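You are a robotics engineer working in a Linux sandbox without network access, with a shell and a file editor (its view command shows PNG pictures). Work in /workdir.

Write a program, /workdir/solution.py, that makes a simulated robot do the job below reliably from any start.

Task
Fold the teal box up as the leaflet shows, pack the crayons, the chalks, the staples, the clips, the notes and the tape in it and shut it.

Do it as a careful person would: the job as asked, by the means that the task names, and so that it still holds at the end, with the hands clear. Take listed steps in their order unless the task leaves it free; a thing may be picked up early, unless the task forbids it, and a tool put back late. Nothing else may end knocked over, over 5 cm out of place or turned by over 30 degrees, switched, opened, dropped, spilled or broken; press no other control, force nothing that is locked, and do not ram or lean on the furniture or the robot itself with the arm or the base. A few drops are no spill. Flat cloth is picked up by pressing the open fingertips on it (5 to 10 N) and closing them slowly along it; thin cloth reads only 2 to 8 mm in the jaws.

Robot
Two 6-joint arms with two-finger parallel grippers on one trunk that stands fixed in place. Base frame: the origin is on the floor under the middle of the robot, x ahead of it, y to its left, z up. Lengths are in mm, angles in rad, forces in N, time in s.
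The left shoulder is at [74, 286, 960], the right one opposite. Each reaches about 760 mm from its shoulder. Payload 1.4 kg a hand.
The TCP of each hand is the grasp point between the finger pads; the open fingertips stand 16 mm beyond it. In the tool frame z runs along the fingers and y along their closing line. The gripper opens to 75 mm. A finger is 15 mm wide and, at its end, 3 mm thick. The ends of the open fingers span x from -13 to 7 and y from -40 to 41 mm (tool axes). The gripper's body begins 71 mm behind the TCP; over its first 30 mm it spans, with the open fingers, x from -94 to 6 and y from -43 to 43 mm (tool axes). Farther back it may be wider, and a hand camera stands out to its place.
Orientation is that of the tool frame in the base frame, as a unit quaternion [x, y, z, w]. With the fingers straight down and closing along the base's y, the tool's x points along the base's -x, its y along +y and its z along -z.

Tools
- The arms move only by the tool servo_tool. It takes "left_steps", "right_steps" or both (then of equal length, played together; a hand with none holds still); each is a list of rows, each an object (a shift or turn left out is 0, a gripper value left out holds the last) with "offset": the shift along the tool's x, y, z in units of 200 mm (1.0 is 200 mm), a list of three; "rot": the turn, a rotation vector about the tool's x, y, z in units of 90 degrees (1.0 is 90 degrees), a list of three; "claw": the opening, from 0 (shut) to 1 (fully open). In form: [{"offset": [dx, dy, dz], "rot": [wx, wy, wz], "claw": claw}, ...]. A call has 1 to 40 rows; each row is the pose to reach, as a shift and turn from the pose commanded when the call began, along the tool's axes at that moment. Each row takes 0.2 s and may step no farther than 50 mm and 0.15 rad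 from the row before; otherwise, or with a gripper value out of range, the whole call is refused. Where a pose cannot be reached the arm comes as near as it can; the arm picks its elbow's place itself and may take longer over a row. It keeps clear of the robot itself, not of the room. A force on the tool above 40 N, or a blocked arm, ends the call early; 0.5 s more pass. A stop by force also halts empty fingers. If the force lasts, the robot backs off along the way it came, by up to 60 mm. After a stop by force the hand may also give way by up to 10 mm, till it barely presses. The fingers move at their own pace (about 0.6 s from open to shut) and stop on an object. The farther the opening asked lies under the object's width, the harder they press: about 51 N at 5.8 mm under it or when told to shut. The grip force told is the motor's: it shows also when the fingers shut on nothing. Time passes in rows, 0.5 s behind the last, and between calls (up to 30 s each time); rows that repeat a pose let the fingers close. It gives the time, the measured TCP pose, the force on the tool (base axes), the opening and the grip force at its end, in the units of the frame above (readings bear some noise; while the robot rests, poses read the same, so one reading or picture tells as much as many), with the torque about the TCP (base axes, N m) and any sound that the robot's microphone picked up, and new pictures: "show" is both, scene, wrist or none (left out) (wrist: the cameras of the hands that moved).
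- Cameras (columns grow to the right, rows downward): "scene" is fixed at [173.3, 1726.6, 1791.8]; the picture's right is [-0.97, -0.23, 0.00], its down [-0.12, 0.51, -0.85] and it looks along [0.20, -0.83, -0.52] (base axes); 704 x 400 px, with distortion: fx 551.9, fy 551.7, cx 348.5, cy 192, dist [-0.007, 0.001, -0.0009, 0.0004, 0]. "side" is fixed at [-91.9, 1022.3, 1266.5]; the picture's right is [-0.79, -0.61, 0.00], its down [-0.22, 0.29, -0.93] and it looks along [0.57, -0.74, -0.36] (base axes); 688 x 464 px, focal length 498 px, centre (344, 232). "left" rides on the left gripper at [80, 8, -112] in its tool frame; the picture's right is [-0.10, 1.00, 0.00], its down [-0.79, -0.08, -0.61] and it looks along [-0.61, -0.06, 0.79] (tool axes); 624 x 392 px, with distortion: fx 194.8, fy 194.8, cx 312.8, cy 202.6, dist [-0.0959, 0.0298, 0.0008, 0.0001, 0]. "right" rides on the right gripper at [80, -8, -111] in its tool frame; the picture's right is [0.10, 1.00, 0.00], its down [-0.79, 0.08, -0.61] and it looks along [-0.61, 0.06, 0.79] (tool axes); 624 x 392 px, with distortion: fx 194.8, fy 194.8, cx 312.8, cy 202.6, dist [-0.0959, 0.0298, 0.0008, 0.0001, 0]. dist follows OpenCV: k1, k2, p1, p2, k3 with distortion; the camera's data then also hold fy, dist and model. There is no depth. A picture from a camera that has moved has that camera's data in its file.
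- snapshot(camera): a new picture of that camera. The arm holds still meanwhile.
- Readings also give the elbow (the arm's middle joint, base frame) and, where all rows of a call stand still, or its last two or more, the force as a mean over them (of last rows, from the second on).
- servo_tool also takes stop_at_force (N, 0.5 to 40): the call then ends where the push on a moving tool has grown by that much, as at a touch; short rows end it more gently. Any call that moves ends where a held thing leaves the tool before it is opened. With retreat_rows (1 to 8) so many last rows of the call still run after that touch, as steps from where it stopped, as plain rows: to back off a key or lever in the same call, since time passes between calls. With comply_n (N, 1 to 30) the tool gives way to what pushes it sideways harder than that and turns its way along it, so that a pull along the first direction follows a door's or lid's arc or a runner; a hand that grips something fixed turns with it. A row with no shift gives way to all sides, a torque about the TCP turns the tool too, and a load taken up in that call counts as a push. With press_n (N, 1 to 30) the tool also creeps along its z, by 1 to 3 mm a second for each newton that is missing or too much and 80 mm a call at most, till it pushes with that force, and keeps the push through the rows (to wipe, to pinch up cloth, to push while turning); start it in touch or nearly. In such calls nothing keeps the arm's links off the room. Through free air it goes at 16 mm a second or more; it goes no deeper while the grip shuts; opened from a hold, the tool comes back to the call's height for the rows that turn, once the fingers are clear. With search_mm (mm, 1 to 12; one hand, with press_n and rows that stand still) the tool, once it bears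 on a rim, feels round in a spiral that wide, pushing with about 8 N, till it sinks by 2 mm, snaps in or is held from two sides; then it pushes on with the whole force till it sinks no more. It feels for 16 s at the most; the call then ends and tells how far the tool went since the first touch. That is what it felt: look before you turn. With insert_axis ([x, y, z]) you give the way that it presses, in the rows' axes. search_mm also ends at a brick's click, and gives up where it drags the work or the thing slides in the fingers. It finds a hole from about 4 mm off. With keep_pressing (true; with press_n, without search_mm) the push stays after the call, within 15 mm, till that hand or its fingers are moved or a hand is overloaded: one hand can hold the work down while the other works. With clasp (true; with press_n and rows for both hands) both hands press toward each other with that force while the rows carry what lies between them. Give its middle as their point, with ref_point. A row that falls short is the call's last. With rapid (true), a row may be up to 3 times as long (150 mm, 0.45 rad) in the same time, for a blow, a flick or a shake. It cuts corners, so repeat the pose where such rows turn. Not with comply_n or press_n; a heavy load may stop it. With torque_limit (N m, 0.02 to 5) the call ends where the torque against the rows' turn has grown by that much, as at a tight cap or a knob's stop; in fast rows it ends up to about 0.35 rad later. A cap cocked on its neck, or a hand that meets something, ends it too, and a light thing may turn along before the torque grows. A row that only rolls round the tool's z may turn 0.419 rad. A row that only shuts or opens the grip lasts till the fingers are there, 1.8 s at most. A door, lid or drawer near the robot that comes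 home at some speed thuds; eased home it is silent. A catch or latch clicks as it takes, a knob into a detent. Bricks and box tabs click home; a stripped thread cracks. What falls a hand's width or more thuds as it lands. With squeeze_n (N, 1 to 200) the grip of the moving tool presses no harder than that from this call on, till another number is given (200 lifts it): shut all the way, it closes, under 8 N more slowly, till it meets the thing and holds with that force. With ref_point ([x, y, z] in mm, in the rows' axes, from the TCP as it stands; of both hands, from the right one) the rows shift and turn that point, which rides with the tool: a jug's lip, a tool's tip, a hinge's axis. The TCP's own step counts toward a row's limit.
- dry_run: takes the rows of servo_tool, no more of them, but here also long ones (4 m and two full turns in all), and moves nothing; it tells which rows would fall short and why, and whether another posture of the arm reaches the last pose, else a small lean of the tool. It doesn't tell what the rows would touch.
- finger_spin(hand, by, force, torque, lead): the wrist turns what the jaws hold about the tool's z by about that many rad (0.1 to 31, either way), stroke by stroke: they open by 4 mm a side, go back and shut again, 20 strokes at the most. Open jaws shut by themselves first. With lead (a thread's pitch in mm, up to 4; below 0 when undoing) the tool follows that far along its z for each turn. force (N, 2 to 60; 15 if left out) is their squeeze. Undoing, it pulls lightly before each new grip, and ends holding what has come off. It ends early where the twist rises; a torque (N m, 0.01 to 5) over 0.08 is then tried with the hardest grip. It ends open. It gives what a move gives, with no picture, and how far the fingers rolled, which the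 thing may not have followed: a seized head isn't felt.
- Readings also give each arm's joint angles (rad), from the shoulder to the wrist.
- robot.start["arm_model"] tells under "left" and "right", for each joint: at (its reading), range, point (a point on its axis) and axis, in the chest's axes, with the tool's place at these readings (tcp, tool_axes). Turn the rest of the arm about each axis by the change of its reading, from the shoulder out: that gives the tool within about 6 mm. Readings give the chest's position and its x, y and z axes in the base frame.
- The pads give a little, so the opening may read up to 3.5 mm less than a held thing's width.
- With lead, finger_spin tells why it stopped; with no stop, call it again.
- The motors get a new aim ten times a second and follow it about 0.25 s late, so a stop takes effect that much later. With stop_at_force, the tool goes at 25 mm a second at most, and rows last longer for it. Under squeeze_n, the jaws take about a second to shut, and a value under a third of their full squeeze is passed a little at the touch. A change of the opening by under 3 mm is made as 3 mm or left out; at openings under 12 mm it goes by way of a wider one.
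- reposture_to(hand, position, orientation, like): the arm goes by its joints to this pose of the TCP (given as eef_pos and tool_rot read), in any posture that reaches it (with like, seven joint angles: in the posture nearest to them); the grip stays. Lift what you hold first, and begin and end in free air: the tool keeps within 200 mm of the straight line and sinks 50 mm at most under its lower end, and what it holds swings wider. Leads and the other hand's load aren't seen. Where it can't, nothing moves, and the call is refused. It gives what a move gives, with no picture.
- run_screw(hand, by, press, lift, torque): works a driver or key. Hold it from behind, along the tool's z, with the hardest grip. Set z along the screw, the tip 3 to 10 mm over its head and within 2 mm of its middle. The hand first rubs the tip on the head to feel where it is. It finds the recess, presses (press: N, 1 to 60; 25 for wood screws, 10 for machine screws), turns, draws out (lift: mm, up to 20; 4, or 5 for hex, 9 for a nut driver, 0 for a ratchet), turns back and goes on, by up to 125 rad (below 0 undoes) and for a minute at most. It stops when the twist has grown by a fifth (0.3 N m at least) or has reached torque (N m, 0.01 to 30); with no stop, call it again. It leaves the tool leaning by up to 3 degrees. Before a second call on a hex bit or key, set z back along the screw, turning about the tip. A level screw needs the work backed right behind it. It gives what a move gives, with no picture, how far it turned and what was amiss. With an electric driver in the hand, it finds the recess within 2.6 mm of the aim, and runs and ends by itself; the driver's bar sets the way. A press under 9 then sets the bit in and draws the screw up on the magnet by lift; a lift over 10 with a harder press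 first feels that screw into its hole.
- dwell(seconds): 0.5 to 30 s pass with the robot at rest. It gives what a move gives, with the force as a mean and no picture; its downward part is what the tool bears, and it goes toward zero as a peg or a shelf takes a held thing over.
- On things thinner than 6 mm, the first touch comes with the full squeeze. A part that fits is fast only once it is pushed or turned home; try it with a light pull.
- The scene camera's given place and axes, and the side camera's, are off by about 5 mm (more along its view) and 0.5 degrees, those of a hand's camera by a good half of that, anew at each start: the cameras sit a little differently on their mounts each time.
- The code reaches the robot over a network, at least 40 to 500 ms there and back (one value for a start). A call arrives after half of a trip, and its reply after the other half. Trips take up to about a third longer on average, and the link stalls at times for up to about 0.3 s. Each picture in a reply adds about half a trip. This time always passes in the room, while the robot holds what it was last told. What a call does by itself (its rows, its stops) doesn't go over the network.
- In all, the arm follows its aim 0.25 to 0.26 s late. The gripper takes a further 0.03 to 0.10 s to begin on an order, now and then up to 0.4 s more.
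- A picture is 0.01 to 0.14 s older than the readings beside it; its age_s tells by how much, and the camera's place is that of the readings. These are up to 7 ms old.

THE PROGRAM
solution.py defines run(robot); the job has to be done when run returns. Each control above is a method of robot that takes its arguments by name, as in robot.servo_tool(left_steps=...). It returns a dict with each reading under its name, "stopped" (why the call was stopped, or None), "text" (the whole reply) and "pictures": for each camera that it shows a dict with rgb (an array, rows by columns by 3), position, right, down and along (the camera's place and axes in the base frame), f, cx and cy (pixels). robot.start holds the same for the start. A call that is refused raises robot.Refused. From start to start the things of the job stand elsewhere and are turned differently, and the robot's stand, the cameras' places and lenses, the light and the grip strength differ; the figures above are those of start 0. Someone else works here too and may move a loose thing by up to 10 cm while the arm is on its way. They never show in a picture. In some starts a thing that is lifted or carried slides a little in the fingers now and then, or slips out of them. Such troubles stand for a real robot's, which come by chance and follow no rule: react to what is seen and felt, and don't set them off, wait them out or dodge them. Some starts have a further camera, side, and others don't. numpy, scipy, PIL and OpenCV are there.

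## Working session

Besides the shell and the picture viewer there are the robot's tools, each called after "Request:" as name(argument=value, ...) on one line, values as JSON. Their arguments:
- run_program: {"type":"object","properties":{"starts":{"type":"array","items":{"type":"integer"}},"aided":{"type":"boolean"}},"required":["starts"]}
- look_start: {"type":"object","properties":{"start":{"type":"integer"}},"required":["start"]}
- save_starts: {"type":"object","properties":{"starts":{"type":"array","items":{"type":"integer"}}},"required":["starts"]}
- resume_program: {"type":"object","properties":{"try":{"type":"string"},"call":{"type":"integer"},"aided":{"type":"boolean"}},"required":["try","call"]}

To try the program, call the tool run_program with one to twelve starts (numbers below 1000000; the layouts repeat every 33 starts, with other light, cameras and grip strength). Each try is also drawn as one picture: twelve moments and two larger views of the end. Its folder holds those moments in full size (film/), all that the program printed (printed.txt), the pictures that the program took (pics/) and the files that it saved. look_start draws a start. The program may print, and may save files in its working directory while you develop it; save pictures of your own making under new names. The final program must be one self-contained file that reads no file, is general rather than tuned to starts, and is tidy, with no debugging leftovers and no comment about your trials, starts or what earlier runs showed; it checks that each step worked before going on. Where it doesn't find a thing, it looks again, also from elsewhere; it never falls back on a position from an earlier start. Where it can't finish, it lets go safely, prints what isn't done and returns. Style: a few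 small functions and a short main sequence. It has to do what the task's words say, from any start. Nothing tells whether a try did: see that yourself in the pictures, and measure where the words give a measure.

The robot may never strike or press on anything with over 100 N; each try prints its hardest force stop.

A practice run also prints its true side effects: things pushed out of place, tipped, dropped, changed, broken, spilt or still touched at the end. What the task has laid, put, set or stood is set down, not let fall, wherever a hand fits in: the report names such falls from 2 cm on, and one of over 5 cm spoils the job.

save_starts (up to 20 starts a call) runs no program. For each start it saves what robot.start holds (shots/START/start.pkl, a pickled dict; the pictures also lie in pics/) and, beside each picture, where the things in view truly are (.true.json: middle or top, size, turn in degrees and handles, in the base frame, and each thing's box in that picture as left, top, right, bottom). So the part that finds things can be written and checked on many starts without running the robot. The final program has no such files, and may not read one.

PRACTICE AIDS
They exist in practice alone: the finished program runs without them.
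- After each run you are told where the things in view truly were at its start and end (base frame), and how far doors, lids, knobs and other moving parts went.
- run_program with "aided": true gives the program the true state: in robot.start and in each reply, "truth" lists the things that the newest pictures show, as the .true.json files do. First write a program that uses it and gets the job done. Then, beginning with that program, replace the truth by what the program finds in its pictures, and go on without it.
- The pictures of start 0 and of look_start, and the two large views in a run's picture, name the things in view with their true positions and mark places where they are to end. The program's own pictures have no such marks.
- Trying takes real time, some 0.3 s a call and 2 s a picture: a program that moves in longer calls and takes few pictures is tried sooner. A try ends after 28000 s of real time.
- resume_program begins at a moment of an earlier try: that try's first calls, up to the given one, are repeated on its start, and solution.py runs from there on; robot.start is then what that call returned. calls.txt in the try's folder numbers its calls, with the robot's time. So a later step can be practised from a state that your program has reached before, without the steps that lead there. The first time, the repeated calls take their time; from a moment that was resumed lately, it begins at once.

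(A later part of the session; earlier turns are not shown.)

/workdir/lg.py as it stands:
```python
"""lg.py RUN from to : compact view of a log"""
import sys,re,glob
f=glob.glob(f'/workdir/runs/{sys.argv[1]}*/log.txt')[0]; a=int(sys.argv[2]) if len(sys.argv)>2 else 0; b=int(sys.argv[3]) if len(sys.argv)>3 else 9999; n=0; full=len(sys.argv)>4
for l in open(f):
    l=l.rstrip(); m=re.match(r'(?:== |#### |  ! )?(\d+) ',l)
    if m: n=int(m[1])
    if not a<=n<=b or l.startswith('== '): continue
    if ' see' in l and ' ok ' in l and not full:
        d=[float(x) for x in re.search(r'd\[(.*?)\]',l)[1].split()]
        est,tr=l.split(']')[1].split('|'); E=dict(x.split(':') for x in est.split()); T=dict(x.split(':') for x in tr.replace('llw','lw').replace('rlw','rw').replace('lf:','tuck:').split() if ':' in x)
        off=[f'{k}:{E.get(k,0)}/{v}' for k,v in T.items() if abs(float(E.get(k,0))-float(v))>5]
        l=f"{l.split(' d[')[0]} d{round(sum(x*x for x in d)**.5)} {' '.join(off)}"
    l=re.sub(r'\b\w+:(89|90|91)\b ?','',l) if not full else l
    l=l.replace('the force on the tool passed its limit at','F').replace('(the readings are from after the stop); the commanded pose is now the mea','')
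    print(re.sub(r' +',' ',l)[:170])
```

```bash
cd /workdir; python3 lg.py 089_start3 830 1000 | cut -c1-200; echo ======; python3 lg.py 089_start9 985 1200 | grep -v evidence | cut -c1-200
```

```text
830 seel ok 0.88/0.01 d10 /82 /97
834 set [ 0.1 -3.6 3.6] l [60.1 1.2 30.4] F [-2.3 2. 6.9] o 41.8 rbe:88 iw:97 wt:82 bw:27 lbe:83 box 371,7,741 19 t0
#### 838 shut_lid
 left choose hold [ 0. -75. 42.] cost 11 hands 34 walls 37 own 3
#### 839 lower_lid
842 seer ok 0.89/0.03 d11 /82 /97
850 iron [ 3.6 -6.1 2.9] l [ 3.6 27.8 67.8] F [-0.2 3.5 11.7] o 69.8 wt:82 lid:65 iw:97 lf:74 box 370,8,741 19 t0
854 seer BAD 0.75/0.17 d[-0. -0. -0.] lid:61 tuck:73 rbe:88 rw:104 lbe:82 lw:103 | lid:65 wt:82 lf:74 iw:97 llw:103 box 370,8,741 19 t0
857 tuck [ 0.1 -10.3 6.2] r [ 0.1 -78.1 55.5] F [ 0.3 -14.5 6.1] o 19.1 lf:71 wt:82 lid:79 iw:97 box 370,8,741 19 t0
859 tuck [ 0.6 -9. 13.5] r [ 0.6 -75.9 53.8] F [ -1.7 -14.9 10.1] o 19.1 lf:66 wt:82 lid:83 iw:97 bw:86 box 370,8,741 20 t0
861 tuck [-0.9 -3. -1.4] r [ -0.9 -83.8 61.9] F [-0.8 -0.3 -1.4] o 19.8 lf:64 wt:82 lid:81 iw:97 bw:88 box 370,9,741 20 t0
868 seer ok 0.87/0.07 d8 /82 /97
 evidence 36 by 21
871 seer ok 0.68/0.02 d12 tuck:72/64 lid:57/48 /82 /97
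 evidence 60 by 20
874 seer ok 0.90/0.02 d12 lid:55/48 /82 /97
 evidence 60 by 47
 left choose hold [ 0. -75. 42.] cost 13 hands 32 walls 37 own 3
#### 874 lower_lid
877 seer ok 0.83/0.01 d7 /82 /97
885 iron [ 6.6 -9.1 3.2] l [ 2.8 24.8 68.6] F [-1.7 4.3 12.7] o 69.8 wt:82 lid:70 iw:97 lf:64 box 370,9,741 20 t0
889 seer ok 0.71/0.03 d3 lid:72/81 /82 /97 lbe:84/90
892 tuck [ -0. -10.8 2.5] r [ -0. -78.6 51.8] F [ 0.5 -13.7 2.7] o 19.1 lf:58 wt:82 lid:84 iw:97 bw:88 box 370,9,741 19 t0
894 tuck [ -0.4 -10.1 9.7] r [ -0.4 -77. 50. ] F [ -0.7 -15.3 8.5] o 19.1 lf:55 wt:82 lid:86 iw:97 bw:86 box 370,10,741 20 t0
896 tuck [-0.4 -2.3 -1.7] r [ -0.4 -83.2 61.6] F [ 0.9 -0.1 -1.3] o 19.8 lf:54 wt:82 lid:85 iw:97 bw:87 box 370,10,741 20 t0
903 seer ok 0.95/0.04 d12 /82 /97
 evidence 48 by 19
906 seer ok 0.85/0.06 d3 /82 /97
 evidence 54 by 53
 left choose hold [ 0. -75. 42.] cost 13 hands 32 walls 37 own 3
#### 906 lower_lid
909 seer ok 0.84/0.01 d9 /82 /97
917 iron [ 7.9 -11. 6.9] l [ 4.1 22.9 72.4] F [-0.8 2.9 13.9] o 69.8 wt:82 lid:67 lf:66 iw:97 box 369,11,741 20 t0
921 seer ok 0.72/0.02 d3 lid:76/82 /82 /97
924 tuck [ -3. -11.1 0.4] r [ -3. -78.9 49.7] F [ -0.1 -14. 3.7] o 19.1 lf:52 wt:82 lid:86 iw:97 bw:87 box 369,12,741 20 t0
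926 tuck [-2.9 -9.9 8.5] r [ -2.9 -76.7 48.8] F [ -0.2 -13.8 8.8] o 19.1 lf:51 wt:82 lid:86 iw:97 bw:87 box 368,14,741 20 t0
928 tuck [-0.4 -2. -1.1] r [ -0.4 -82.9 62.2] F [-1.3 0.1 -2. ] o 19.8 lf:51 wt:82 lid:86 iw:97 bw:87 box 368,14,741 20 t0
935 seer ok 0.95/0.06 d11 /82 /97
 evidence 48 by 11
938 seer ok 0.80/0.05 d4 /82 /97
 evidence 48 by 54
 left choose hold [ 0. -75. 42.] cost 13 hands 32 walls 37 own 3
#### 938 lower_lid
941 seer ok 0.86/0.01 d8 /82 /97
949 iron [ 5.9 -12.3 5.2] l [ 2.1 21.6 70.6] F [-1. 2.2 13.3] o 69.8 wt:82 lid:72 iw:97 lf:60 box 367,14,741 20 t0
953 seer ok 0.66/0.02 d2 lid:78/84 /82 /97
956 tuck [-1.2 -7. 2.3] r [ -1.2 -74.9 51.6] F [ 0.7 -13.6 4.5] o 19.1 lf:48 wt:82 lid:87 iw:97 bw:87 box 367,14,741 20 t0
958 tuck [-1. -7.5 10.1] r [ -1. -74.3 50.4] F [ 0.9 -15.4 8. ] o 19.1 lf:48 wt:82 lid:87 iw:97 bw:87 box 367,15,741 20 t0
960 tuck [-0.6 0.6 -0.4] r [ -0.6 -80.2 62.9] F [-2. -0.2 -0.1] o 19.8 lf:47 wt:81 lid:86 iw:98 bw:87 box 367,15,741 20 t0
967 seer ok 0.91/0.07 d12 lid:39/53 /81 /98
 evidence 36 by 3
970 seer ok 0.79/0.04 d4 lid:45/53 /81 /98
 evidence 42 by 45
Given up, as the lid would not stay shut. Not done: shutting the lid.
#### 970 recover
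======
985 seer ok 0.91/0.01 d2 
989 set [-1.7 -0.2 0.4] r [58.3 15. 27.1] F [-1.3 -1.1 4. ] o 49.4 rbe:83 iw:93 wt:86 bw:29 lbe:84 box 421,192,741 -22 t0
#### 993 shut_lid
 left choose hold [ -0. -75. 42.] cost 28 hands 32 walls 37 own 3
#### 993 lower_lid
996 seer ok 0.76/0.02 d2 
1004 iron [-3.9 -4.2 5.3] l [-0.1 29.7 70.8] F [-0.1 2.4 15. ] o 69.4 wt:86 iw:93 lid:67 lf:68 box 422,192,741 -22 t0
1008 seer BAD 0.66/0.10 d[-0. 0. 0.] lid:64 tuck:65 rbe:84 rw:104 lbe:84 lw:104 | lid:68 lf:68 wt:86 iw:93 llw:103 box 422,192,741 -22 t0
1011 tuck [ 4.3 50.1 43.5] r [ 4.3 -17.8 92.8] F [-0.1 -2.1 0.8] o 19.5 lid:82 wt:86 lf:57 iw:93 box 421,191,741 -23 t0
1013 tuck [ 4.3 52. 46. ] r [ 4.3 -14.9 86.3] F [ 0.9 -2.8 3.8] o 19.5 lid:82 wt:86 lf:57 iw:93 llw:103 box 421,190,741 -23 t0
1015 tuck [-1.1 -0.6 -2.1] r [ -1.1 -81.4 61.2] F [ 1. 2.4 -2.7] o 19.5 lf:50 wt:86 lid:84 iw:93 box 421,190,741 -23 t0
1022 seer BAD 0.37/0.27 d[-0. 0. 0.] bw:26 lid:54 tuck:66 rbe:84 rw:104 lbe:84 lw:104 | lf:54 llw:103 lid:50 wt:86 lbe:86 iw:93 box 421,190,741 -23 t0
1025 seer BAD 0.45/0.73 d[-0. 0. 0.] bw:77 rbe:84 rw:104 lbe:84 lw:104 | lf:54 llw:103 lid:50 wt:86 lbe:86 iw:93 box 421,190,741 -23 t0
1028 seer ok 0.73/0.03 d3 tuck:31/54 lid:72/50
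1031 seer ok 0.71/0.03 d2 tuck:32/54 lid:71/50
 left choose hold [ 0. -75. 42.] cost 16 hands 26 walls 27 own 3
#### 1031 lower_lid
1034 seer ok 0.72/0.01 d4 tuck:32/54
1042 iron [-3.5 -7.7 4.3] l [ 0.4 26.2 69.7] F [ 0.6 0.8 13.3] o 69.4 wt:86 lid:73 iw:93 lf:55 box 421,190,741 -23 t0
1046 seer BAD 0.56/0.06 d[ 0. -0. 0.] lid:74 tuck:32 rbe:85 rw:104 lbe:85 lw:103 | lid:84 lf:53 wt:86 iw:93 box 421,190,741 -23 t0
1049 tuck [ 5. 50.7 44.5] r [ 5. -17.2 93.8] F [-0.6 -4.3 1.1] o 19.5 lid:83 wt:86 lf:53 iw:93 box 421,190,741 -23 t0
1051 tuck [ 6.1 48.9 46.1] r [ 6.1 -17.9 86.5] F [-1.7 -5.8 4.5] o 19.4 lid:84 wt:86 lf:50 iw:93 llw:103 box 421,190,741 -22 t0
1053 tuck [ 0.2 -0.8 -2.8] r [ 0.2 -81.6 60.5] F [ 1.3 3.5 -0.8] o 19.5 lf:45 wt:86 lid:84 iw:93 box 421,190,741 -22 t0
1060 seer ok 0.71/0.02 d3 tuck:33/54 lid:72/51
1063 seer ok 0.69/0.01 d2 tuck:33/54 lid:72/51
 left choose hold [ -0. -75. 42.] cost 16 hands 26 walls 28 own 3
#### 1063 lower_lid
1066 seer ok 0.71/0.01 d6 tuck:33/54
1074 iron [-4.4 -9.2 5.6] l [-0.6 24.7 71. ] F [-0.1 1.6 14.7] o 69.6 wt:86 lid:73 iw:93 lf:56 box 421,190,741 -22 t0
1078 seer BAD 0.54/0.06 d[ 0. 0. -0.] lid:74 tuck:33 rbe:87 rw:103 lbe:85 lw:103 | lid:84 lf:53 wt:86 iw:93 llw:103 box 421,190,741 -22 t0
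1081 tuck [ 5.1 50.3 43.2] r [ 5.1 -17.5 92.5] F [-1.7 -3. 0.2] o 19.5 lid:83 wt:86 lf:52 iw:93 llw:103 box 421,189,741 -22 t0
1083 tuck [ 4.7 48.1 45.6] r [ 4.7 -18.7 85.9] F [-1.1 -6.7 4.4] o 19.4 lid:86 wt:86 lf:44 bw:88 iw:93 llw:103 box 421,189,741 -22 t0
1085 tuck [-3.2 -1.5 -2.7] r [ -3.2 -82.4 60.6] F [ 0.6 2.4 -1.5] o 19.5 lf:42 wt:86 lid:85 iw:93 box 421,189,741 -22 t0
1092 seer BAD 0.22/1.09 d[ 0. 0. -0.] bw:84 lid:88 rbe:87 rw:103 lbe:85 lw:103 | lf:54 llw:103 lid:51 wt:86 lbe:86 iw:93 box 421,189,741 -22 t0
1095 seer ok 0.67/0.02 d3 tuck:32/54 lid:72/51
1098 seer BAD 0.17/0.62 d[-0. 0. 0.] bw:28 lid:74 tuck:29 rbe:87 rw:104 lbe:86 lw:103 | lf:54 llw:103 lid:51 wt:86 lbe:86 iw:93 box 421,189,741 -22 t0
1101 seer BAD 0.00/0.37 d[-0. 0. 0.] bw:29 lid:78 tuck:66 rbe:87 rw:104 lbe:86 lw:103 | lf:54 llw:103 lid:51 wt:86 lbe:86 iw:93 box 421,189,741 -22 t0
1104 seer BAD 0.00/0.37 d[-0. 0. 0.] bw:29 lid:78 tuck:66 rbe:87 rw:104 lbe:86 lw:103 | lf:54 llw:103 lid:51 wt:86 lbe:86 iw:93 box 421,189,741 -22 t0
1107 seer BAD 0.25/0.57 d[-0. 0. 0.] bw:35 lid:72 tuck:30 rbe:87 rw:104 lbe:86 lw:103 | lf:54 llw:103 lid:51 wt:86 lbe:86 iw:93 box 421,189,741 -22 t0
 left choose hold [ 0. -75. 42.] cost 16 hands 26 walls 37 own 3
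#### 1107 lower_lid
1110 seer ok 0.69/0.01 d4 tuck:66/54
1118 iron [-4.3 -8.5 5.8] l [-0.5 25.4 71.2] F [ 1.9 2. 13.2] o 69.4 wt:86 lid:72 iw:93 lf:59 box 421,190,741 -22 t0
1122 seer BAD 0.56/0.04 d[-0. 0. -0.] lid:76 tuck:66 rbe:87 rw:103 lbe:86 lw:103 | lid:84 lf:55 wt:86 iw:93 box 421,190,741 -22 t0
1125 tuck [ 5.9 51.9 44.4] r [ 5.9 -15.9 93.7] F [-1.5 -3.8 0.2] o 19.5 lid:83 wt:86 lf:54 iw:93 llw:103 box 420,189,741 -22 t0
1127 tuck [ 5.9 48.1 46.1] r [ 5.9 -18.7 86.4] F [-0.5 -7.2 5.7] o 19.4 lid:84 wt:86 lf:49 iw:93 llw:103 box 420,189,741 -22 t0
1129 tuck [-2.6 -0.3 -2.9] r [ -2.6 -81.2 60.4] F [ 0.9 3. -1. ] o 19.5 lf:44 wt:86 lid:84 iw:93 box 420,189,741 -22 t0
1136 seer ok 0.69/0.01 d2 tuck:32/54 lid:72/51
1139 seer BAD 0.19/0.36 d[-0. 0. -0.] bw:29 lid:78 tuck:66 rbe:87 rw:104 lbe:86 lw:103 | lf:54 llw:103 lid:51 wt:86 lbe:86 iw:93 box 420,189,741 -22 t0
1142 seer BAD 0.32/0.48 d[-0. 0. -0.] bw:34 lid:72 tuck:30 rbe:87 rw:104 lbe:86 lw:103 | lf:54 llw:103 lid:51 wt:86 lbe:86 iw:93 box 420,189,741 -22 t0
1145 seer ok 0.67/0.03 d1 tuck:33/54 lid:72/51
Given up, as the lid would not stay shut. Not done: shutting the lid.
#### 1145 recover
```

```bash
cd /workdir; python3 lg.py 089_start1/ 200 460 2>/dev/null| head -1; sed -i 's|{sys.argv\[1\]}\*/log.txt|{sys.argv[1]}/log.txt|' lg.py; python3 lg.py 089_start1 170 460 | grep -v evidence | grep -v "ok [0-9./]* d[0-9] $" | cut -c1-200
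```

```text
177 pry -0.1 -4 l [-121.6 -16.3 22.2] F [-5.5 -1.6 23.2] o 40.8 ls:53 box 421,310,741 -66 t0
 left choose 0
 left choose way -1 0
 ! 192 ['stopped in row 3 (left hand): F 40 N ']
#### 192 recover
 left choose 0
 left choose way -1 0
210 fold 26 117 50 33 l [-90.5 -14.7 15.5] F [-2.2 -3.2 24. ] o 27.2 ls:124 rs:97 box 421,311,741 -65 t0
#### 218 crease left side
 left choose 0
 left choose way -1 0
226 fold 37 132 50 29 l [-75. -14.6 14.3] F [-2.1 -2. 24.5] o 24.6 ls:137 lfe:-6 lbe:-6 rs:97 box 422,310,741 -65 t0
229 flat l [-73.3 -14.7 9.3] F [-4.8 -0.7 19.5] o 7.6 ls:159 lfe:-68 lbe:-69 rs:97 box 422,309,741 -65 t0
 left choose 0
 left choose way -1 0
246 fold 51 132 42 37 l [-64.9 -15.1 13.1] F [-3. -2.1 26.1] o 31.7 ls:138 lfe:-34 lbe:-34 rs:97 box 422,309,741 -65 t0
249 flat l [-56.7 -15.2 9.4] F [-4.7 -1.7 28.5] o 14.2 ls:163 lfe:-79 lbe:-79 rs:97 box 423,308,741 -65 t0
#### 258 fold_front
#### 258 fold_ear left front ear
 left arrange 333 -> [401. 276. -95.] [9.] hops [(np.int32(0), 3)]
 left choose hold [55. 42. 3.] cost 70 hands 28 walls -1 own 6
280 ear 180 [-0.5 0.4 -0.8] [ 0.9 0.1 -0.5] l [-80. -33.2 25.4] F [ 0.3 -1.2 0.1] o 0.0 lfe:147 rs:96 ls:86 rbe:-45 box 399,278,741 -95 t0
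298 seer ok 0.94/0.01 d1 lfe:69/78
301 seer ok 0.92/0.01 d2 lfe:69/78
#### 301 fold_ear right front ear
 left arrange 171 -> [323. 280. 10.] [16.] hops [(np.int32(0), 8)]
 left choose hold [-0. 0. 3.] cost 68 hands -0 walls 15 own 6
316 seer ok 0.86/0.01 d2 lfe:70/78
322 seel ok 0.89/0.01 d7 lfe:70/78
324 ear 300 [ 0.2 0.2 -1. ] [-0.5 0.9 0. ] l [ 82.1 -35.9 20.9] F [ 1. -1.7 -1.5] o 0.0 rfe:144 lfe:78 ls:86 box 318,284,741 10 t0
330 seer ok 0.88/0.02 d7 lfe:72/78
#### 333 raise_wall front wall
 left choose 5
342 tip l [106.2 -73.3 54.5] F [-1.4 1.2 7.9] o 2.2 rs:88 rfe:88 rbe:-45 fw:67 wt:1 iw:1 bw:-1 box 327,225,810 7 t67
 ! 345 ["left hand out of reach, approached as far as the arm can: row 16 (row 16: the arm would meet the robot's body; short by 9.0 mm and 0.087 rad)"]
#### 345 recover
#### 350 fold_front
#### 350 fold_ear left front ear
#### 350 fold_ear right front ear
#### 350 raise_wall front wall
#### 350 lock_wall
#### 350 roll_flap
 left arrange 148 -> [395. 309. 130.] [16. 0.] hops [(np.int32(0), 10)]
353 seel BAD 0.17/0.09 d[-0. 0. 0.] fw:32 rfe:74 rbe:-45 ls:87 lfe:75 lbe:-44 | rbe:-45 rfe:86 bw:5 fw:31 wt:1 iw:1 box 320,284,741 9 t0
 ! 354 ["left hand out of reach, approached as far as the arm can: row 14 (row 14: the arm would meet the robot's body; short by 13.0 mm and 0.122 rad)"]
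#### 354 recover
362 seel ok 0.70/0.03 d6 ls:86/72 lbe:-43/-36 lw:0/9
365 seel ok 0.71/0.03 d13 rfe:74/86 ls:80/72
#### 365 roll_flap
 left arrange 167 -> [367. 343. 143.] [10. 0.] hops [(np.int32(0), 11)]
368 seel ok 0.77/0.02 d9 rfe:75/86
375 seel BAD 0.15/0.09 d[0. 0. 0.] fw:32 rs:94 rfe:75 rbe:-45 ls:74 lfe:79 lbe:-38 | rbe:-45 rfe:88 bw:6 fw:31 wt:1 iw:1 box 363,341,742 143 t0
378 seel BAD 0.75/0.08 d[0. 0. 0.] fw:33 rfe:75 rbe:-44 ls:76 lfe:80 lbe:-37 | rbe:-45 bw:6 lid:-2 rfe:88 fw:31 lbe:-22 box 363,341,742 143 t0
381 seel ok 0.80/0.01 d5 rfe:75/88 ls:79/72 bw:0/6
 left choose hold [-45. 55. 3.] cost 13 hands 31 walls 16 own 6
385 seer BAD 0.14/0.36 d[ 0. 0. -0.] fw:33 rs:93 rfe:75 rbe:-46 ls:79 lfe:79 lbe:-36 | bw:6 lbe:-22 ls:72 lfe:77 lid:-2 llw:9 fw:31 box 363,341,742 143 t0
388 seer ok 0.79/0.03 d10 lbe:-34/-22 bw:0/6 lw:0/9
 ! 391 ['stopped in row 18 (right hand): the arm was blocked (hand on something outside); the commanded pose is now the measured one']
#### 391 recover
398 seer ok 0.85/0.01 d4 lbe:-34/-25 bw:0/6 lw:0/9
401 seer ok 0.87/0.01 d2 lbe:-34/-25 bw:0/6 lw:0/9
#### 401 roll_flap
 left choose hold [ 0. 55. 3.] cost 15 hands 31 walls 26 own 8
404 seer ok 0.73/0.02 d6 bw:0/6 lbe:-34/-25 rfe:77/88
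 ! 407 ['stopped in row 18 (right hand): the arm was blocked (hand on something outside); the commanded pose is now the measured one']
#### 407 recover
414 seer ok 0.81/0.01 d4 bw:0/7 lw:0/9
417 seer ok 0.85/0.01 d1 bw:0/7 lw:0/9
#### 417 roll_flap
 left choose hold [-0. 55. 3.] cost 14 hands 31 walls 26 own 7
420 seer ok 0.72/0.02 d4 bw:0/7 rbe:-37/-45 rfe:80/88
 ! 423 ['stopped in row 18 (right hand): the arm was blocked (hand on something outside); the commanded pose is now the measured one']
#### 423 recover
430 seer ok 0.82/0.01 d4 bw:0/7 lw:0/9
433 seer ok 0.88/0.01 d1 bw:0/7 lw:0/9
#### 433 roll_flap
 left choose hold [ 0. 55. 3.] cost 14 hands 31 walls 26 own 7
436 seer ok 0.71/0.01 d5 bw:0/7 rbe:-36/-45 rfe:82/88
 ! 439 ['stopped in row 18 (right hand): the arm was blocked (hand on something outside); the commanded pose is now the measured one']
#### 439 recover
446 seer ok 0.84/0.01 d3 bw:0/7 lw:0/8
449 seer ok 0.83/0.01 d1 bw:0/7 lw:0/8
Given up, as the front flap would not go over the ears. Not done: locking the front wall; folding the back and the flaps of the lid; packing; shutting the lid.
#### 449 recover
```

```bash
cd /workdir; python3 lg.py 089_start14 255 365 | grep -v evidence | grep -v "ok [0-9./]* d[0-9] $" | cut -c1-200; echo =====; python3 lg.py 089_start30 225 330 | grep -v evidence | grep -v "ok [0-9./]* d[0-9] $" | cut -c1-200
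```

```text
#### 265 fold_ear right front ear
 left arrange 1856 -> [331. 303. 9.] [18.] hops [(np.int32(0), 7)]
 left choose hold [0. 0. 3.] cost 72 hands -1 walls 12 own 6
279 seer ok 0.93/0.01 d11 
287 ear 300 [ 0.2 0.2 -1. ] [-0.5 0.9 0. ] l [ 83.7 -35.2 21.9] F [ 0.9 -2.7 -0.5] o 0.0 rfe:145 rs:86 ls:86 lfe:74 box 321,295,741 8 t0
#### 299 raise_wall front wall
 left choose 6
303 seel ok 0.78/0.00 d10 
308 tip l [106.3 -66.6 53.3] F [-1.7 1.9 4.1] o 2.1 rs:87 rfe:87 rbe:-42 fw:69 wt:1 iw:1 bw:-1 lfe:85 box 324,239,811 6 t69
 ! 311 ["left hand out of reach, approached as far as the arm can: row 16 (row 16: the arm would meet the robot's body; short by 8.0 mm and 0.087 rad)"]
#### 311 recover
#### 316 fold_front
#### 316 fold_ear left front ear
#### 316 fold_ear right front ear
#### 316 raise_wall front wall
#### 316 lock_wall
#### 316 roll_flap
 left arrange 170 -> [ 427. 266. -172.] [6. 0.] hops [(np.int32(0), 16)]
319 seel ok 0.97/0.01 d4 rfe:72/80
327 seel ok 0.98/0.02 d4 fw:32/26
 left choose hold [ 0. 55. 3.] cost 8 hands 52 walls 17 own 7
337 seel ok 0.86/0.02 d12 
340 roll l [ 23.1 -73.3 63.3] F [-1.5 -4.5 4. ] o 54.8 wt:50 iw:12 fw:93 rfe:122 lfe:113 rs:82 rbe:-43 box 420,254,741 -172 t0
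342 roll l [ 23.9 -73.7 53.9] F [ 0.1 -1.9 10.9] o 55.1 wt:59 iw:26 fw:92 rfe:102 lfe:102 rs:84 rbe:-42 box 420,254,741 -172 t0
344 roll l [ 24.1 -74.5 49.6] F [ 1.1 -3.8 18.8] o 54.8 wt:49 iw:56 rfe:100 lfe:100 rs:84 rbe:-42 box 420,254,741 -172 t0
346 roll l [ 38.4 -65.5 8.3] F [-0.8 -2.7 5.5] o 28.5 iw:70 wt:85 rbe:-42 box 420,254,741 -172 t0
348 roll l [ 36.9 -74.7 8.3] F [ 2.1 -0.9 9.4] o 8.5 iw:110 wt:70 rbe:-42 box 420,254,741 -172 t0
355 rocked l [ 25.2 -67.5 7.3] F [-2.5 -0.1 17.7] o 8.9 iw:108 wt:72 box 435,248,741 -172 t0
 left choose 0
359 seel BAD 0.62/0.05 d[-0. 0. 0.] rbe:-40 lbe:-35 | iw:63 wt:43 fw:51 rfe:86 lfe:86 rs:88 ls:88 box 439,240,742 -173 t0
362 seel BAD 0.47/0.10 d[-0. 0. 0.] rbe:-40 lbe:-35 | rbe:-42 rs:88 rfe:86 iw:63 wt:43 box 439,240,742 -173 t0
365 seel ok 0.68/0.03 d23 /63 /43 /51
=====
231 seel ok 0.92/0.01 d6 lfe:70/79
 left choose hold [-55. 42. 3.] cost 10 hands 45 walls 13 own 6
235 seer ok 0.79/0.01 d10 lfe:71/79
243 ear 280 [ 0.2 0.2 -1. ] [-0.2 1. 0.1] l [ 88.1 -29.3 19.4] F [-1.9 -1.6 -0. ] o 0.0 rfe:158 ls:87 lbe:-45 rbe:-37 box 421,196,741 137 t0
#### 258 raise_wall front wall
 left choose 8
267 tip l [105.5 -66.5 60.6] F [1.2 3.8 7.2] o 2.1 rs:88 rfe:88 rbe:-37 fw:70 wt:1 bw:-1 lfe:86 box 458,235,811 135 t70
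#### 275 lock_wall
#### 275 roll_flap
 left choose hold [ 0. 55. 3.] cost 18 hands 28 walls 27 own 6
285 seel ok 0.89/0.01 d10 
288 roll l [ 31.6 -58.5 58.3] F [-1.6 -5.4 3.7] o 54.7 wt:59 iw:12 rfe:110 rs:87 lfe:100 ls:83 box 424,198,741 137 t0
290 roll l [ 32.1 -58.9 39.4] F [-2.8 -1.4 1.6] o 55.2 iw:12 rfe:94 lfe:95 box 424,198,741 137 t0
292 roll l [ 37.7 -56.6 27.1] F [-1.7 -1.7 1.2] o 55.2 wt:47 fw:76 box 424,198,741 137 t0
 ! 293 ['stopped in row 6 (left hand): the held thing left the tool; the commanded pose is now the measured one']
297 roll l [ 42.8 -74.6 12.2] F [ 1.2 -3.6 8.8] o 30.0 rfe:88 fw:66 wt:55 iw:3 lfe:88 box 422,196,741 137 t0
299 roll l [ 41.3 -74.9 21.8] F [ 4.1 1.8 14.4] o 6.9 wt:22 fw:80 iw:-2 rs:88 box 422,196,741 137 t0
305 seer ok 0.75/0.02 d7 ls:85/91 lfe:77/88 iw:9/1 fw:43/50
308 seer ok 0.76/0.02 d3 lfe:77/88 iw:9/1 fw:43/50
311 seer ok 0.78/0.02 d3 lfe:77/88 iw:10/1 fw:42/50
314 seer ok 0.80/0.02 d5 lfe:77/88 iw:11/1 fw:41/50
317 seer ok 0.80/0.01 d4 lfe:78/88 iw:44/1 wt:10/41 fw:42/50
320 seer ok 0.82/0.01 d3 lfe:78/88 iw:45/1 wt:10/41 fw:41/50
#### 320 roll_flap
 left choose hold [-45. 55. 3.] cost 16 hands 28 walls 14 own 6
323 seer ok 0.72/0.01 d4 lfe:78/88 iw:43/1 fw:44/50
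329 seel ok 0.84/0.00 d10 iw:42/1 wt:9/41
```

```bash
cd /workdir; python3 lg.py 089_start17 225 500 | grep -v evidence | grep -v "ok [0-9./]* d[0-9] $" | cut -c1-190
```

```text
227 ear 260 [ 0.2 0.2 -1. ] [0.2 1. 0.2] l [ 86.7 -29.4 19.8] F [-1.2 -2.2 -0.9] o 0.0 rfe:158 rs:88 lbe:-45 lfe:75 box 411,163,741 123 t0
#### 239 raise_wall front wall
 left choose 9
248 tip l [104.9 -69.3 53.6] F [0.4 2.7 5.6] o 1.9 rfe:88 rbe:-38 fw:66 wt:2 bw:-14 lfe:85 box 461,194,809 123 t66
253 seel ok 0.88/0.02 d17 
#### 256 lock_wall
#### 256 roll_flap
 left choose hold [-45. 55. 3.] cost 19 hands 28 walls 17 own 6
 ! 263 ['stopped in row 18 (right hand): the arm was blocked (hand on something outside); the commanded pose is now the measured one']
#### 263 recover
273 seer ok 0.90/0.01 d1 fw:22/31 wt:19/1
#### 276 roll_flap
 left choose hold [-45. 55. 3.] cost 20 hands 29 walls 19 own 6
 ! 282 ['stopped in row 18 (right hand): the arm was blocked (hand on something outside); the commanded pose is now the measured one']
#### 282 recover
289 seer ok 0.88/0.01 d10 
#### 292 roll_flap
 left choose hold [-45. 55. 3.] cost 19 hands 29 walls 19 own 6
 ! 298 ['stopped in row 18 (right hand): the arm was blocked (hand on something outside); the commanded pose is now the measured one']
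#### 298 recover
#### 308 roll_flap
 left choose hold [-45. 55. 3.] cost 20 hands 30 walls 19 own 6
 ! 314 ['stopped in row 18 (right hand): the arm was blocked (hand on something outside); the commanded pose is now the measured one']
#### 314 recover
#### 324 roll_flap
 left choose hold [-45. 55. 3.] cost 20 hands 30 walls 19 own 6
336 roll l [ 30. -56.6 57.8] F [ 1.6 -3.5 3.6] o 54.8 wt:57 iw:11 fw:92 rfe:117 lbe:-41 ls:82 lfe:103 box 446,170,741 140 t0
338 roll l [ 32. -56. 42.8] F [-1.8 -1.5 4.9] o 55.1 wt:84 iw:12 rfe:97 lbe:-41 lfe:97 box 446,170,741 140 t0
340 roll l [ 36.6 -46.8 27.6] F [-2.4 -1.3 4.7] o 55.1 wt:98 iw:18 rfe:92 lbe:-41 box 446,170,741 140 t0
342 roll l [ 42. -47.2 3.5] F [-0.5 -3.3 6.8] o 30.3 iw:54 fw:88 wt:97 lbe:-41 box 446,171,741 139 t0
344 roll l [ 40.5 -61.2 5.2] F [3.2 2.7 3.3] o 8.9 iw:109 wt:72 lbe:-41 box 447,171,741 139 t0
 ! 349 ['heard: click, click']
351 rocked l [ 22.3 -60.5 3.6] F [-3.6 -1.7 12.6] o 8.9 iw:100 wt:80 box 439,177,742 137 t0
 left choose 0
355 seel ok 0.95/0.01 d17 /80 /99
358 seel ok 0.94/0.01 d1 /80 /99
362 top l [ 2.2 -66. 44.7] F [ 0.5 0.7 17.6] o 0.0 wt:86 iw:93 box 440,177,741 137 t0
#### 363 fold_back
#### 363 fold_ear left back ear
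 left arrange 643 -> [ 352. 166. -101.] [4.] hops [(np.int32(0), 9)]
 left choose hold [55. -0. 3.] cost 26 hands 16 walls 15 own 2
385 ear 80 [-0.2 -0.1 -1. ] [-0.2 -1. 0.2] l [-82.2 30. 19.2] F [ 1. 2.9 -1.2] o 0.0 lbe:155 iw:93 wt:86 box 366,156,741 -104 t0
#### 394 fold_ear right back ear
 left choose hold [ 0. -0. 3.] cost 98 hands -13 walls 14 own 2
 ! 401 ['left hand out of reach, approached as far as the arm can: row 31 (row 31: the arm would meet the other arm; short by 3.0 mm and 0.017 rad)']
#### 401 recover
 ! 405 ['right hand out of reach, approached as far as the arm can: row 4 (row 4: the arm would meet the other arm; short by 23.0 mm and 0.0 rad)']
 left choose hold [-0. 0. 3.] cost 99 hands -12 walls 14 own 2
 ! 421 ['left hand out of reach, approached as far as the arm can: row 18 (row 18: the arm would meet the other arm; short by 15.0 mm and 0.035 rad)', 'the right forearm 
#### 421 recover
 ! 425 ['right hand out of reach, approached as far as the arm can: row 1 (row 1: the arm would meet the other arm; short by 13.0 mm and 0.017 rad)']
 left choose hold [0. 0. 3.] cost 99 hands -12 walls 13 own 2
 ! 441 ['left hand out of reach, approached as far as the arm can: row 18 (row 18: the arm would meet the other arm; short by 14.0 mm and 0.035 rad)', 'the right forearm 
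#### 441 recover
 ! 445 ['right hand out of reach, approached as far as the arm can: row 1 (row 1: the arm would meet the other arm; short by 17.0 mm and 0.017 rad)']
 left choose hold [0. 0. 3.] cost 98 hands -12 walls 13 own 2
 ! 461 ['left hand out of reach, approached as far as the arm can: row 18 (row 18: the arm would meet the other arm; short by 12.0 mm and 0.035 rad)', 'the right forearm 
#### 461 recover
 ! 465 ['right hand out of reach, approached as far as the arm can: row 1 (row 1: the arm would meet the other arm; short by 14.0 mm and 0.017 rad)']
 left choose hold [0. 0. 3.] cost 96 hands -12 walls 14 own 2
 ! 481 ['left hand out of reach, approached as far as the arm can: row 32 (row 32: the arm would meet the other arm; short by 28.0 mm and 0.087 rad)']
#### 481 recover
 ! 485 ['right hand out of reach, approached as far as the arm can: row 4 (row 4: the arm would meet the other arm; short by 24.0 mm and 0.0 rad)']
Given up, as the right back ear would not fold. Not done: folding the back and the flaps of the lid; packing; shutting the lid.
#### 494 recover
```

```bash
cd /workdir; python3 lg.py 089_start28 0 500 full| cut -c1-190; for s in 0 3 4 5 9; do echo "-- $s"; grep -E " roll | rocked | top |click|roll_flap" runs/089_start$s/log.txt | sed 's/  */ /g' | cut -c1-190; done
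```

```text
#### 0 get_bearings
3 seel ok 0.89/0.01 d[-0.7 12.4 1. ] | box 476,335,741 -9 t0
6 seel ok 0.87/0.01 d[ -6.6 -13.7 -0.1] | box 476,335,741 -9 t0
9 seel ok 0.83/0.01 d[-3.4 2.6 7.6] | box 476,335,741 -9 t0
12 seel ok 0.88/0.01 d[-9.2 -1.5 -4.3] | box 476,335,741 -9 t0
17 seer BAD 0.21/0.25 d[ 0. -0. 0.] | box 476,335,741 -9 t0
20 seer BAD 0.34/0.81 d[ 0. -0. 0.] | box 476,335,741 -9 t0
23 seer BAD 0.00/0.17 d[ 0. -0. 0.] | box 476,335,741 -9 t0
26 seer ok 0.94/0.01 d[1.8 7.8 9.8] | box 476,335,741 -9 t0
30 seel ok 0.88/0.01 d[ -6.4 -16.7 -0.1] | box 476,335,741 -9 t0
33 seel ok 0.87/0.01 d[ -2.1 -11.8 1.4] | box 476,335,741 -9 t0
36 seel ok 0.85/0.01 d[-5.8 1.8 6.2] | box 476,335,741 -9 t0
39 seel ok 0.89/0.01 d[-9.1 -6. -4.5] | box 476,335,741 -9 t0
44 seer BAD 0.29/0.18 d[ 0. -0. 0.] | box 476,335,741 -9 t0
47 seer BAD 0.20/0.97 d[ 0. -0. 0.] | box 476,335,741 -9 t0
50 seer BAD 0.00/0.16 d[ 0. -0. 0.] | box 476,335,741 -9 t0
53 seer ok 0.95/0.01 d[ 0.8 6.3 13.2] | box 476,335,741 -9 t0
57 seel ok 0.90/0.01 d[ -1.2 -12.8 -0.1] | box 476,335,741 -9 t0
60 seel ok 0.85/0.01 d[ -2.3 -11.2 0.6] | box 476,335,741 -9 t0
63 seel ok 0.84/0.01 d[-6.7 2.9 6. ] | box 476,335,741 -9 t0
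66 seel ok 0.90/0.01 d[-7.4 -7. -3.5] | box 476,335,741 -9 t0
71 seer BAD 0.19/0.26 d[0. 0. 0.] | box 476,335,741 -9 t0
74 seer BAD 0.37/0.52 d[0. 0. 0.] | box 476,335,741 -9 t0
77 seer BAD 0.38/0.02 d[0. 0. 0.] | box 476,335,741 -9 t0
80 seer ok 0.94/0.01 d[-0. 5.9 14. ] | box 476,335,741 -9 t0
Given up, as the box could not be measured. Not done: finding the box and the things; folding the sides; raising the front; locking the front wall; folding the back and t
#### 81 recover
-- 0
#### 296 roll_flap
309 roll l [ 26.1 -74.2 62.7] F [-1.1 -6.8 3. ] o 54.5 wt:48 iw:12 fw:92 rfe:112 lfe:99 lbe:-27 rs:88 box 412,313,741 173 t0
311 roll l [ 25.5 -72.4 49.4] F [-1.2 -1.6 5.7] o 55.1 wt:80 iw:11 fw:91 rfe:96 lfe:98 rs:89 lbe:-27 box 412,313,741 173 t0
313 roll l [ 25.5 -72. 40.9] F [-1.5 -2.7 8.1] o 54.8 wt:98 fw:91 iw:15 rfe:94 lfe:92 rs:91 lbe:-27 box 412,313,741 173 t0
315 roll l [ 34.4 -58.8 7.3] F [ 0. -0.9 4.7] o 30.4 iw:54 fw:88 rfe:90 wt:97 rs:91 lfe:90 lbe:-27 box 411,313,741 173 t0
317 roll l [ 34.2 -70.1 6.4] F [3. 2.1 4.4] o 8.7 fw:90 iw:110 rfe:90 wt:70 rs:91 lfe:90 lbe:-27 box 411,313,741 173 t0
 ! 322 ['heard: click, click']
324 rocked l [ 17.7 -68.1 5.8] F [-2.7 -1.5 14.5] o 9.0 fw:90 iw:100 wt:80 rfe:90 lfe:90 rs:91 ls:90 box 409,311,741 172 t0
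332 top l [ 2.1 -68.3 50.2] F [ 2.5 1.7 21.5] o 0.0 wt:86 iw:93 fw:89 rfe:90 lfe:90 rs:91 ls:90 box 410,311,742 172 t0
-- 3
#### 267 roll_flap
280 roll l [ 27.1 -75.1 64.4] F [-0.3 -6.6 5.4] o 54.7 wt:43 iw:12 fw:93 rfe:118 rbe:-32 rs:81 lfe:123 box 413,295,741 -175 t0
282 roll l [ 27.4 -73.7 52.6] F [-0.2 -2.3 12.4] o 55.1 wt:59 iw:28 fw:92 rfe:102 lfe:102 rs:84 rbe:-32 box 413,295,741 -175 t0
284 roll l [ 26.9 -74.2 50.2] F [ 3.1 -4.2 21.5] o 54.7 wt:51 iw:54 fw:91 rfe:100 lfe:100 rs:85 rbe:-32 box 413,295,741 -175 t0
286 roll l [ 38.7 -62.5 9.2] F [-1.9 -0.4 3.6] o 28.1 iw:64 rfe:90 fw:89 wt:91 rs:89 lfe:90 rbe:-32 box 413,295,741 -174 t0
291 roll l [ 37.5 -71.9 9.4] F [2.9 0.3 8.7] o 8.3 rfe:90 fw:90 iw:110 wt:70 rs:90 lfe:90 rbe:-32 box 413,295,741 -175 t0
298 rocked l [ 26.6 -67.6 6.2] F [-2.4 -0.8 16.3] o 8.6 rfe:90 fw:90 iw:107 wt:74 rs:89 lfe:90 ls:90 box 427,291,741 -175 t0
 ! 308 ['heard: click, click']
309 top l [ 2.1 -66.8 49.1] F [ 0.7 0.7 18.9] o 0.0 wt:82 iw:97 fw:89 rfe:90 lfe:90 rs:89 ls:90 box 430,292,741 -175 t0
-- 4
#### 358 roll_flap
371 roll l [ 18.4 -74.4 60.3] F [-2.7 -6.5 2.4] o 54.5 wt:52 iw:12 fw:91 rfe:109 rbe:-45 rs:91 lfe:99 box 428,313,741 170 t0
373 roll l [ 17.7 -73.7 46.4] F [-1.8 -1.9 4.9] o 55.1 wt:84 iw:11 fw:91 rfe:95 rbe:-45 rs:91 lfe:97 box 428,312,741 170 t0
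375 roll l [ 18.1 -73. 39.4] F [-1.2 -3. 8.5] o 54.9 wt:98 fw:91 iw:15 rfe:93 rbe:-45 rs:91 lfe:93 box 428,312,741 170 t0
377 roll l [ 20.4 -60.2 8.3] F [-0.8 -1. 6.3] o 30.2 iw:53 fw:91 wt:98 rfe:91 rbe:-45 rs:91 lfe:92 box 428,313,741 170 t0
379 roll l [ 20.4 -72.6 7.5] F [2.4 2. 3.2] o 8.5 fw:90 iw:110 wt:70 rfe:90 rbe:-45 rs:91 lfe:90 box 428,312,741 170 t0
 ! 384 ['heard: click, click']
386 rocked l [ 14.5 -68.5 5. ] F [-3. -1.4 14.7] o 9.0 fw:90 iw:100 wt:80 rfe:90 lfe:90 rs:91 ls:91 box 429,309,742 171 t0
394 top l [ 2.4 -67.1 48.7] F [-1.1 -0.5 20.4] o 0.0 wt:86 iw:93 fw:89 rfe:90 lfe:90 rs:91 ls:91 box 430,309,742 171 t0
-- 5
#### 364 roll_flap
377 roll l [ 32.4 -67.7 64. ] F [-0.7 -6. 4. ] o 54.7 wt:41 iw:12 fw:91 rfe:108 lbe:-45 ls:83 lfe:99 box 376,299,741 174 t0
379 roll l [ 30.8 -64.7 49.9] F [-1.6 -1.8 5.4] o 55.2 wt:75 iw:11 fw:91 rfe:94 lbe:-45 ls:87 lfe:97 box 376,299,741 174 t0
381 roll l [ 31.3 -61.4 38.2] F [-1.5 -2. 6.7] o 55.0 wt:98 fw:91 iw:14 rfe:92 lbe:-45 ls:90 lfe:92 box 376,299,741 174 t0
383 roll l [ 36.4 -52. 12. ] F [-0.6 -1. 7.1] o 30.4 iw:53 fw:91 wt:98 rfe:91 lbe:-45 ls:90 lfe:91 box 376,299,741 174 t0
385 roll l [ 32.2 -65.3 11.5] F [4.2 3. 6.2] o 8.7 fw:90 iw:109 wt:71 rfe:90 lbe:-45 ls:90 lfe:90 box 377,301,741 172 t0
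392 rocked l [ 22.6 -65.2 5.3] F [-3.5 -0.8 14.6] o 9.0 fw:90 iw:101 wt:80 rfe:90 lfe:90 rs:90 ls:91 box 364,301,741 168 t0
 ! 402 ['heard: click, click']
403 top l [ 2.6 -67.9 50.2] F [-1. -0. 19.4] o 0.0 wt:86 iw:93 fw:89 rfe:90 lfe:90 rs:90 ls:91 box 369,303,742 168 t0
-- 9
#### 367 roll_flap
#### 384 roll_flap
408 roll l [ 33.9 -63.4 59.3] F [-0.7 -6.2 4.4] o 54.7 wt:48 iw:12 fw:92 rfe:111 lbe:-31 ls:82 lfe:99 box 435,252,741 150 t0
410 roll l [ 33.1 -63.1 45.8] F [-2. -1.5 5.2] o 55.0 wt:81 iw:11 fw:91 rfe:96 lbe:-31 ls:88 lfe:98 box 435,252,741 150 t0
412 roll l [ 34. -58.5 35.7] F [-0.7 -1.1 8.3] o 55.0 wt:98 fw:91 iw:15 rfe:94 lbe:-31 ls:91 lfe:93 box 435,252,741 150 t0
414 roll l [ 44.1 -48.2 3.5] F [-0.2 -1.5 5.4] o 30.2 iw:55 fw:88 rfe:90 wt:97 lbe:-31 ls:91 rs:91 box 435,252,741 150 t0
416 roll l [ 40.5 -61.8 5.2] F [3.2 2.6 2.7] o 8.8 fw:90 iw:109 rfe:90 wt:71 lbe:-31 ls:91 rs:91 box 437,253,741 149 t0
 ! 421 ['heard: click, click']
423 rocked l [ 25. -62.4 2.6] F [-4.5 -2.2 14.7] o 9.0 fw:90 iw:101 wt:80 rfe:90 lfe:90 rs:91 ls:91 box 428,258,741 146 t0
434 top l [ 2.9 -68.4 46.7] F [-0.6 -0.5 18.4] o 0.0 wt:86 iw:93 fw:89 rfe:90 lfe:90 rs:91 ls:91 box 432,257,742 145 t0
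```

```bash
cd /workdir; python3 lg.py 089_start3 850 910 full | cut -c1-250; python3 lg.py 089_start9 1004 1035 full | cut -c1-250; ls runs/089_start3 | grep -v "^[km]_" | tr '\n' ' '; ls runs/089_start3/film; tail -5 runs/089_start3/calls.txt
```

```text
850 iron [ 3.6 -6.1 2.9] l [ 3.6 27.8 67.8] F [-0.2 3.5 11.7] o 69.8 wt:82 fw:90 lid:65 iw:97 lf:74 bw:91 lfe:90 rfe:90 box 370,8,741 19 t0
854 seer BAD 0.75/0.17 d[-0. -0. -0.] fw:90 wt:90 iw:90 bw:90 lid:61 tuck:73 rs:90 rfe:90 rbe:88 rw:104 ls:90 lfe:90 lbe:82 lw:103 | lid:65 wt:82 lf:74 bw:91 fw:89 iw:97 
857 tuck [ 0.1 -10.3 6.2] r [ 0.1 -78.1 55.5] F [ 0.3 -14.5 6.1] o 19.1 lf:71 wt:82 lid:79 fw:91 iw:97 bw:89 rfe:90 lfe:90 box 370,8,741 19 t0
859 tuck [ 0.6 -9. 13.5] r [ 0.6 -75.9 53.8] F [ -1.7 -14.9 10.1] o 19.1 lf:66 wt:82 lid:83 fw:91 iw:97 bw:86 rfe:90 lfe:90 box 370,8,741 20 t0
861 tuck [-0.9 -3. -1.4] r [ -0.9 -83.8 61.9] F [-0.8 -0.3 -1.4] o 19.8 lf:64 wt:82 lid:81 fw:89 iw:97 bw:88 lfe:90 rfe:90 box 370,9,741 20 t0
868 seer ok 0.87/0.07 d[ 3.2 -3.9 -5.9] fw:90 wt:90 iw:90 bw:52 lid:47 tuck:63 rs:90 rfe:90 rbe:88 rw:105 ls:90 lfe:90 lbe:82 lw:102 | lf:64 llw:103 lid:48 ls:89 wt:82 lf
 evidence 36 by 21
871 seer ok 0.68/0.02 d[ 5.9 -5.8 9.3] fw:90 wt:90 iw:90 bw:44 lid:57 tuck:72 rs:90 rfe:90 rbe:89 rw:105 ls:90 lfe:90 lbe:82 lw:102 | lf:64 rlw:103 lid:48 wt:82 rs:90 rfe
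 evidence 60 by 20
874 seer ok 0.90/0.02 d[-4.7 6.9 -8.4] fw:90 wt:90 iw:90 bw:44 lid:55 tuck:63 rs:90 rfe:90 rbe:89 rw:103 ls:90 lfe:90 lbe:83 lw:103 | lf:64 lid:48 llw:103 rlw:103 wt:82 i
 evidence 60 by 47
 left choose hold [ 0. -75. 42.] cost 13 hands 32 walls 37 own 3
#### 874 lower_lid
877 seer ok 0.83/0.01 d[-4.6 0.8 5.5] fw:90 wt:90 iw:90 bw:47 lid:54 tuck:60 rs:90 rfe:90 rbe:89 rw:103 ls:90 lfe:90 lbe:84 lw:103 | wt:82 fw:89 iw:97 rfe:90 lfe:90 rs:90
885 iron [ 6.6 -9.1 3.2] l [ 2.8 24.8 68.6] F [-1.7 4.3 12.7] o 69.8 wt:82 fw:91 lid:70 iw:97 lf:64 bw:90 lfe:90 rfe:90 box 370,9,741 20 t0
889 seer ok 0.71/0.03 d[-2.5 1.3 -0.1] fw:90 wt:90 iw:90 bw:90 lid:72 tuck:60 rs:90 rfe:90 rbe:89 rw:103 ls:90 lfe:90 lbe:84 lw:103 | lid:81 lf:62 wt:82 bw:90 fw:89 iw:97
892 tuck [ -0. -10.8 2.5] r [ -0. -78.6 51.8] F [ 0.5 -13.7 2.7] o 19.1 lf:58 wt:82 lid:84 fw:91 iw:97 bw:88 lfe:90 rfe:90 box 370,9,741 19 t0
894 tuck [ -0.4 -10.1 9.7] r [ -0.4 -77. 50. ] F [ -0.7 -15.3 8.5] o 19.1 lf:55 wt:82 lid:86 fw:91 iw:97 bw:86 lfe:90 rfe:90 box 370,10,741 20 t0
896 tuck [-0.4 -2.3 -1.7] r [ -0.4 -83.2 61.6] F [ 0.9 -0.1 -1.3] o 19.8 lf:54 wt:82 lid:85 fw:89 iw:97 bw:87 lfe:90 rfe:90 box 370,10,741 20 t0
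903 seer ok 0.95/0.04 d[ 7.6 -4.2 -7.7] fw:90 wt:90 iw:90 bw:54 lid:48 tuck:60 rs:90 rfe:90 rbe:89 rw:103 ls:90 lfe:90 lbe:84 lw:103 | lf:60 llw:103 lid:51 ls:89 wt:82 lf
 evidence 48 by 19
906 seer ok 0.85/0.06 d[1.1 1.2 2.4] fw:90 wt:90 iw:90 bw:48 lid:54 tuck:60 rs:90 rfe:90 rbe:89 rw:103 ls:90 lfe:90 lbe:85 lw:103 | lf:60 lid:51 llw:103 rlw:103 wt:82 iw:
 evidence 54 by 53
 left choose hold [ 0. -75. 42.] cost 13 hands 32 walls 37 own 3
#### 906 lower_lid
909 seer ok 0.84/0.01 d[-5.8 2.7 5.8] fw:90 wt:90 iw:90 bw:50 lid:53 tuck:59 rs:90 rfe:90 rbe:90 rw:102 ls:90 lfe:90 lbe:85 lw:104 | wt:82 fw:89 iw:97 rfe:90 lfe:90 rs:90
1004 iron [-3.9 -4.2 5.3] l [-0.1 29.7 70.8] F [-0.1 2.4 15. ] o 69.4 wt:86 fw:89 iw:93 lid:67 lf:68 bw:91 rfe:90 lfe:90 box 422,192,741 -22 t0
1008 seer BAD 0.66/0.10 d[-0. 0. 0.] fw:90 wt:90 iw:90 bw:90 lid:64 tuck:65 rs:90 rfe:90 rbe:84 rw:104 ls:90 lfe:90 lbe:84 lw:104 | lid:68 lf:68 wt:86 bw:91 fw:89 iw:93 l
1011 tuck [ 4.3 50.1 43.5] r [ 4.3 -17.8 92.8] F [-0.1 -2.1 0.8] o 19.5 lid:82 bw:91 wt:86 lf:57 iw:93 fw:89 lbe:90 rbe:90 box 421,191,741 -23 t0
1013 tuck [ 4.3 52. 46. ] r [ 4.3 -14.9 86.3] F [ 0.9 -2.8 3.8] o 19.5 lid:82 bw:91 wt:86 lf:57 iw:93 fw:89 lbe:90 llw:103 box 421,190,741 -23 t0
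1015 tuck [-1.1 -0.6 -2.1] r [ -1.1 -81.4 61.2] F [ 1. 2.4 -2.7] o 19.5 lf:50 wt:86 lid:84 fw:89 iw:93 bw:91 lfe:90 rfe:90 box 421,190,741 -23 t0
1022 seer BAD 0.37/0.27 d[-0. 0. 0.] fw:90 wt:90 iw:90 bw:26 lid:54 tuck:66 rs:90 rfe:90 rbe:84 rw:104 ls:90 lfe:90 lbe:84 lw:104 | lf:54 llw:103 lid:50 ls:89 wt:86 lfe:9
1025 seer BAD 0.45/0.73 d[-0. 0. 0.] fw:90 wt:90 iw:90 bw:77 lid:90 tuck:91 rs:90 rfe:90 rbe:84 rw:104 ls:90 lfe:90 lbe:84 lw:104 | lf:54 llw:103 lid:50 ls:89 wt:86 lfe:9
1028 seer ok 0.73/0.03 d[ 1.7 -2.2 1.4] fw:90 wt:90 iw:90 bw:35 lid:72 tuck:31 rs:90 rfe:90 rbe:84 rw:104 ls:90 lfe:90 lbe:84 lw:104 | lf:54 llw:103 wt:86 lfe:90 ls:89 li
 evidence 72 by 13
1031 seer ok 0.71/0.03 d[ 1. -1.5 -0.2] fw:90 wt:90 iw:90 bw:34 lid:71 tuck:32 rs:90 rfe:90 rbe:85 rw:104 ls:90 lfe:90 lbe:85 lw:104 | lf:54 llw:103 lid:50 wt:86 ls:89 lf
 evidence 72 by 36
 left choose hold [ 0. -75. 42.] cost 16 hands 26 walls 27 own 3
#### 1031 lower_lid
1034 seer ok 0.72/0.01 d[-3.4 -2.4 0.1] fw:90 wt:90 iw:90 bw:35 lid:70 tuck:32 rs:90 rfe:90 rbe:85 rw:104 ls:90 lfe:90 lbe:85 lw:103 | wt:86 fw:89 iw:93 rfe:90 lfe:90 rs:
calls.txt film film.png log.txt pics printed.txt solution.py st_100.pkl st_120.pkl st_138.pkl st_154.pkl st_174.pkl st_207.pkl st_241.pkl st_267.pkl st_299.pkl st_310.pkl st_344.pkl st_376.pkl st_420.pkl st_455.pkl st_46.pkl st_471.pkl st_491.pkl st_521.pkl st_551.pkl st_581.pkl st_597.pkl st_617.pkl st_64.pkl st_645.pkl st_661.pkl st_677.pkl st_703.pkl st_736.pkl st_758.pkl st_777.pkl st_796.pkl st_80.pkl st_815.pkl st_838.pkl st_874.pkl st_906.pkl st_938.pkl st_970.pkl 00_0s.png
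01_65s.png
02_119s.png
03_258s.png
04_401s.png
05_626s.png
06_867s.png
07_1074s.png
08_1329s.png
09_1816s.png
10_2238s.png
11_2671s.png
969 2651.5 s dwell
970 2651.9 s snapshot
971 2662.1 s reposture_to
972 2663.3 s reposture_to
973 2671.1 s servo_tool
```

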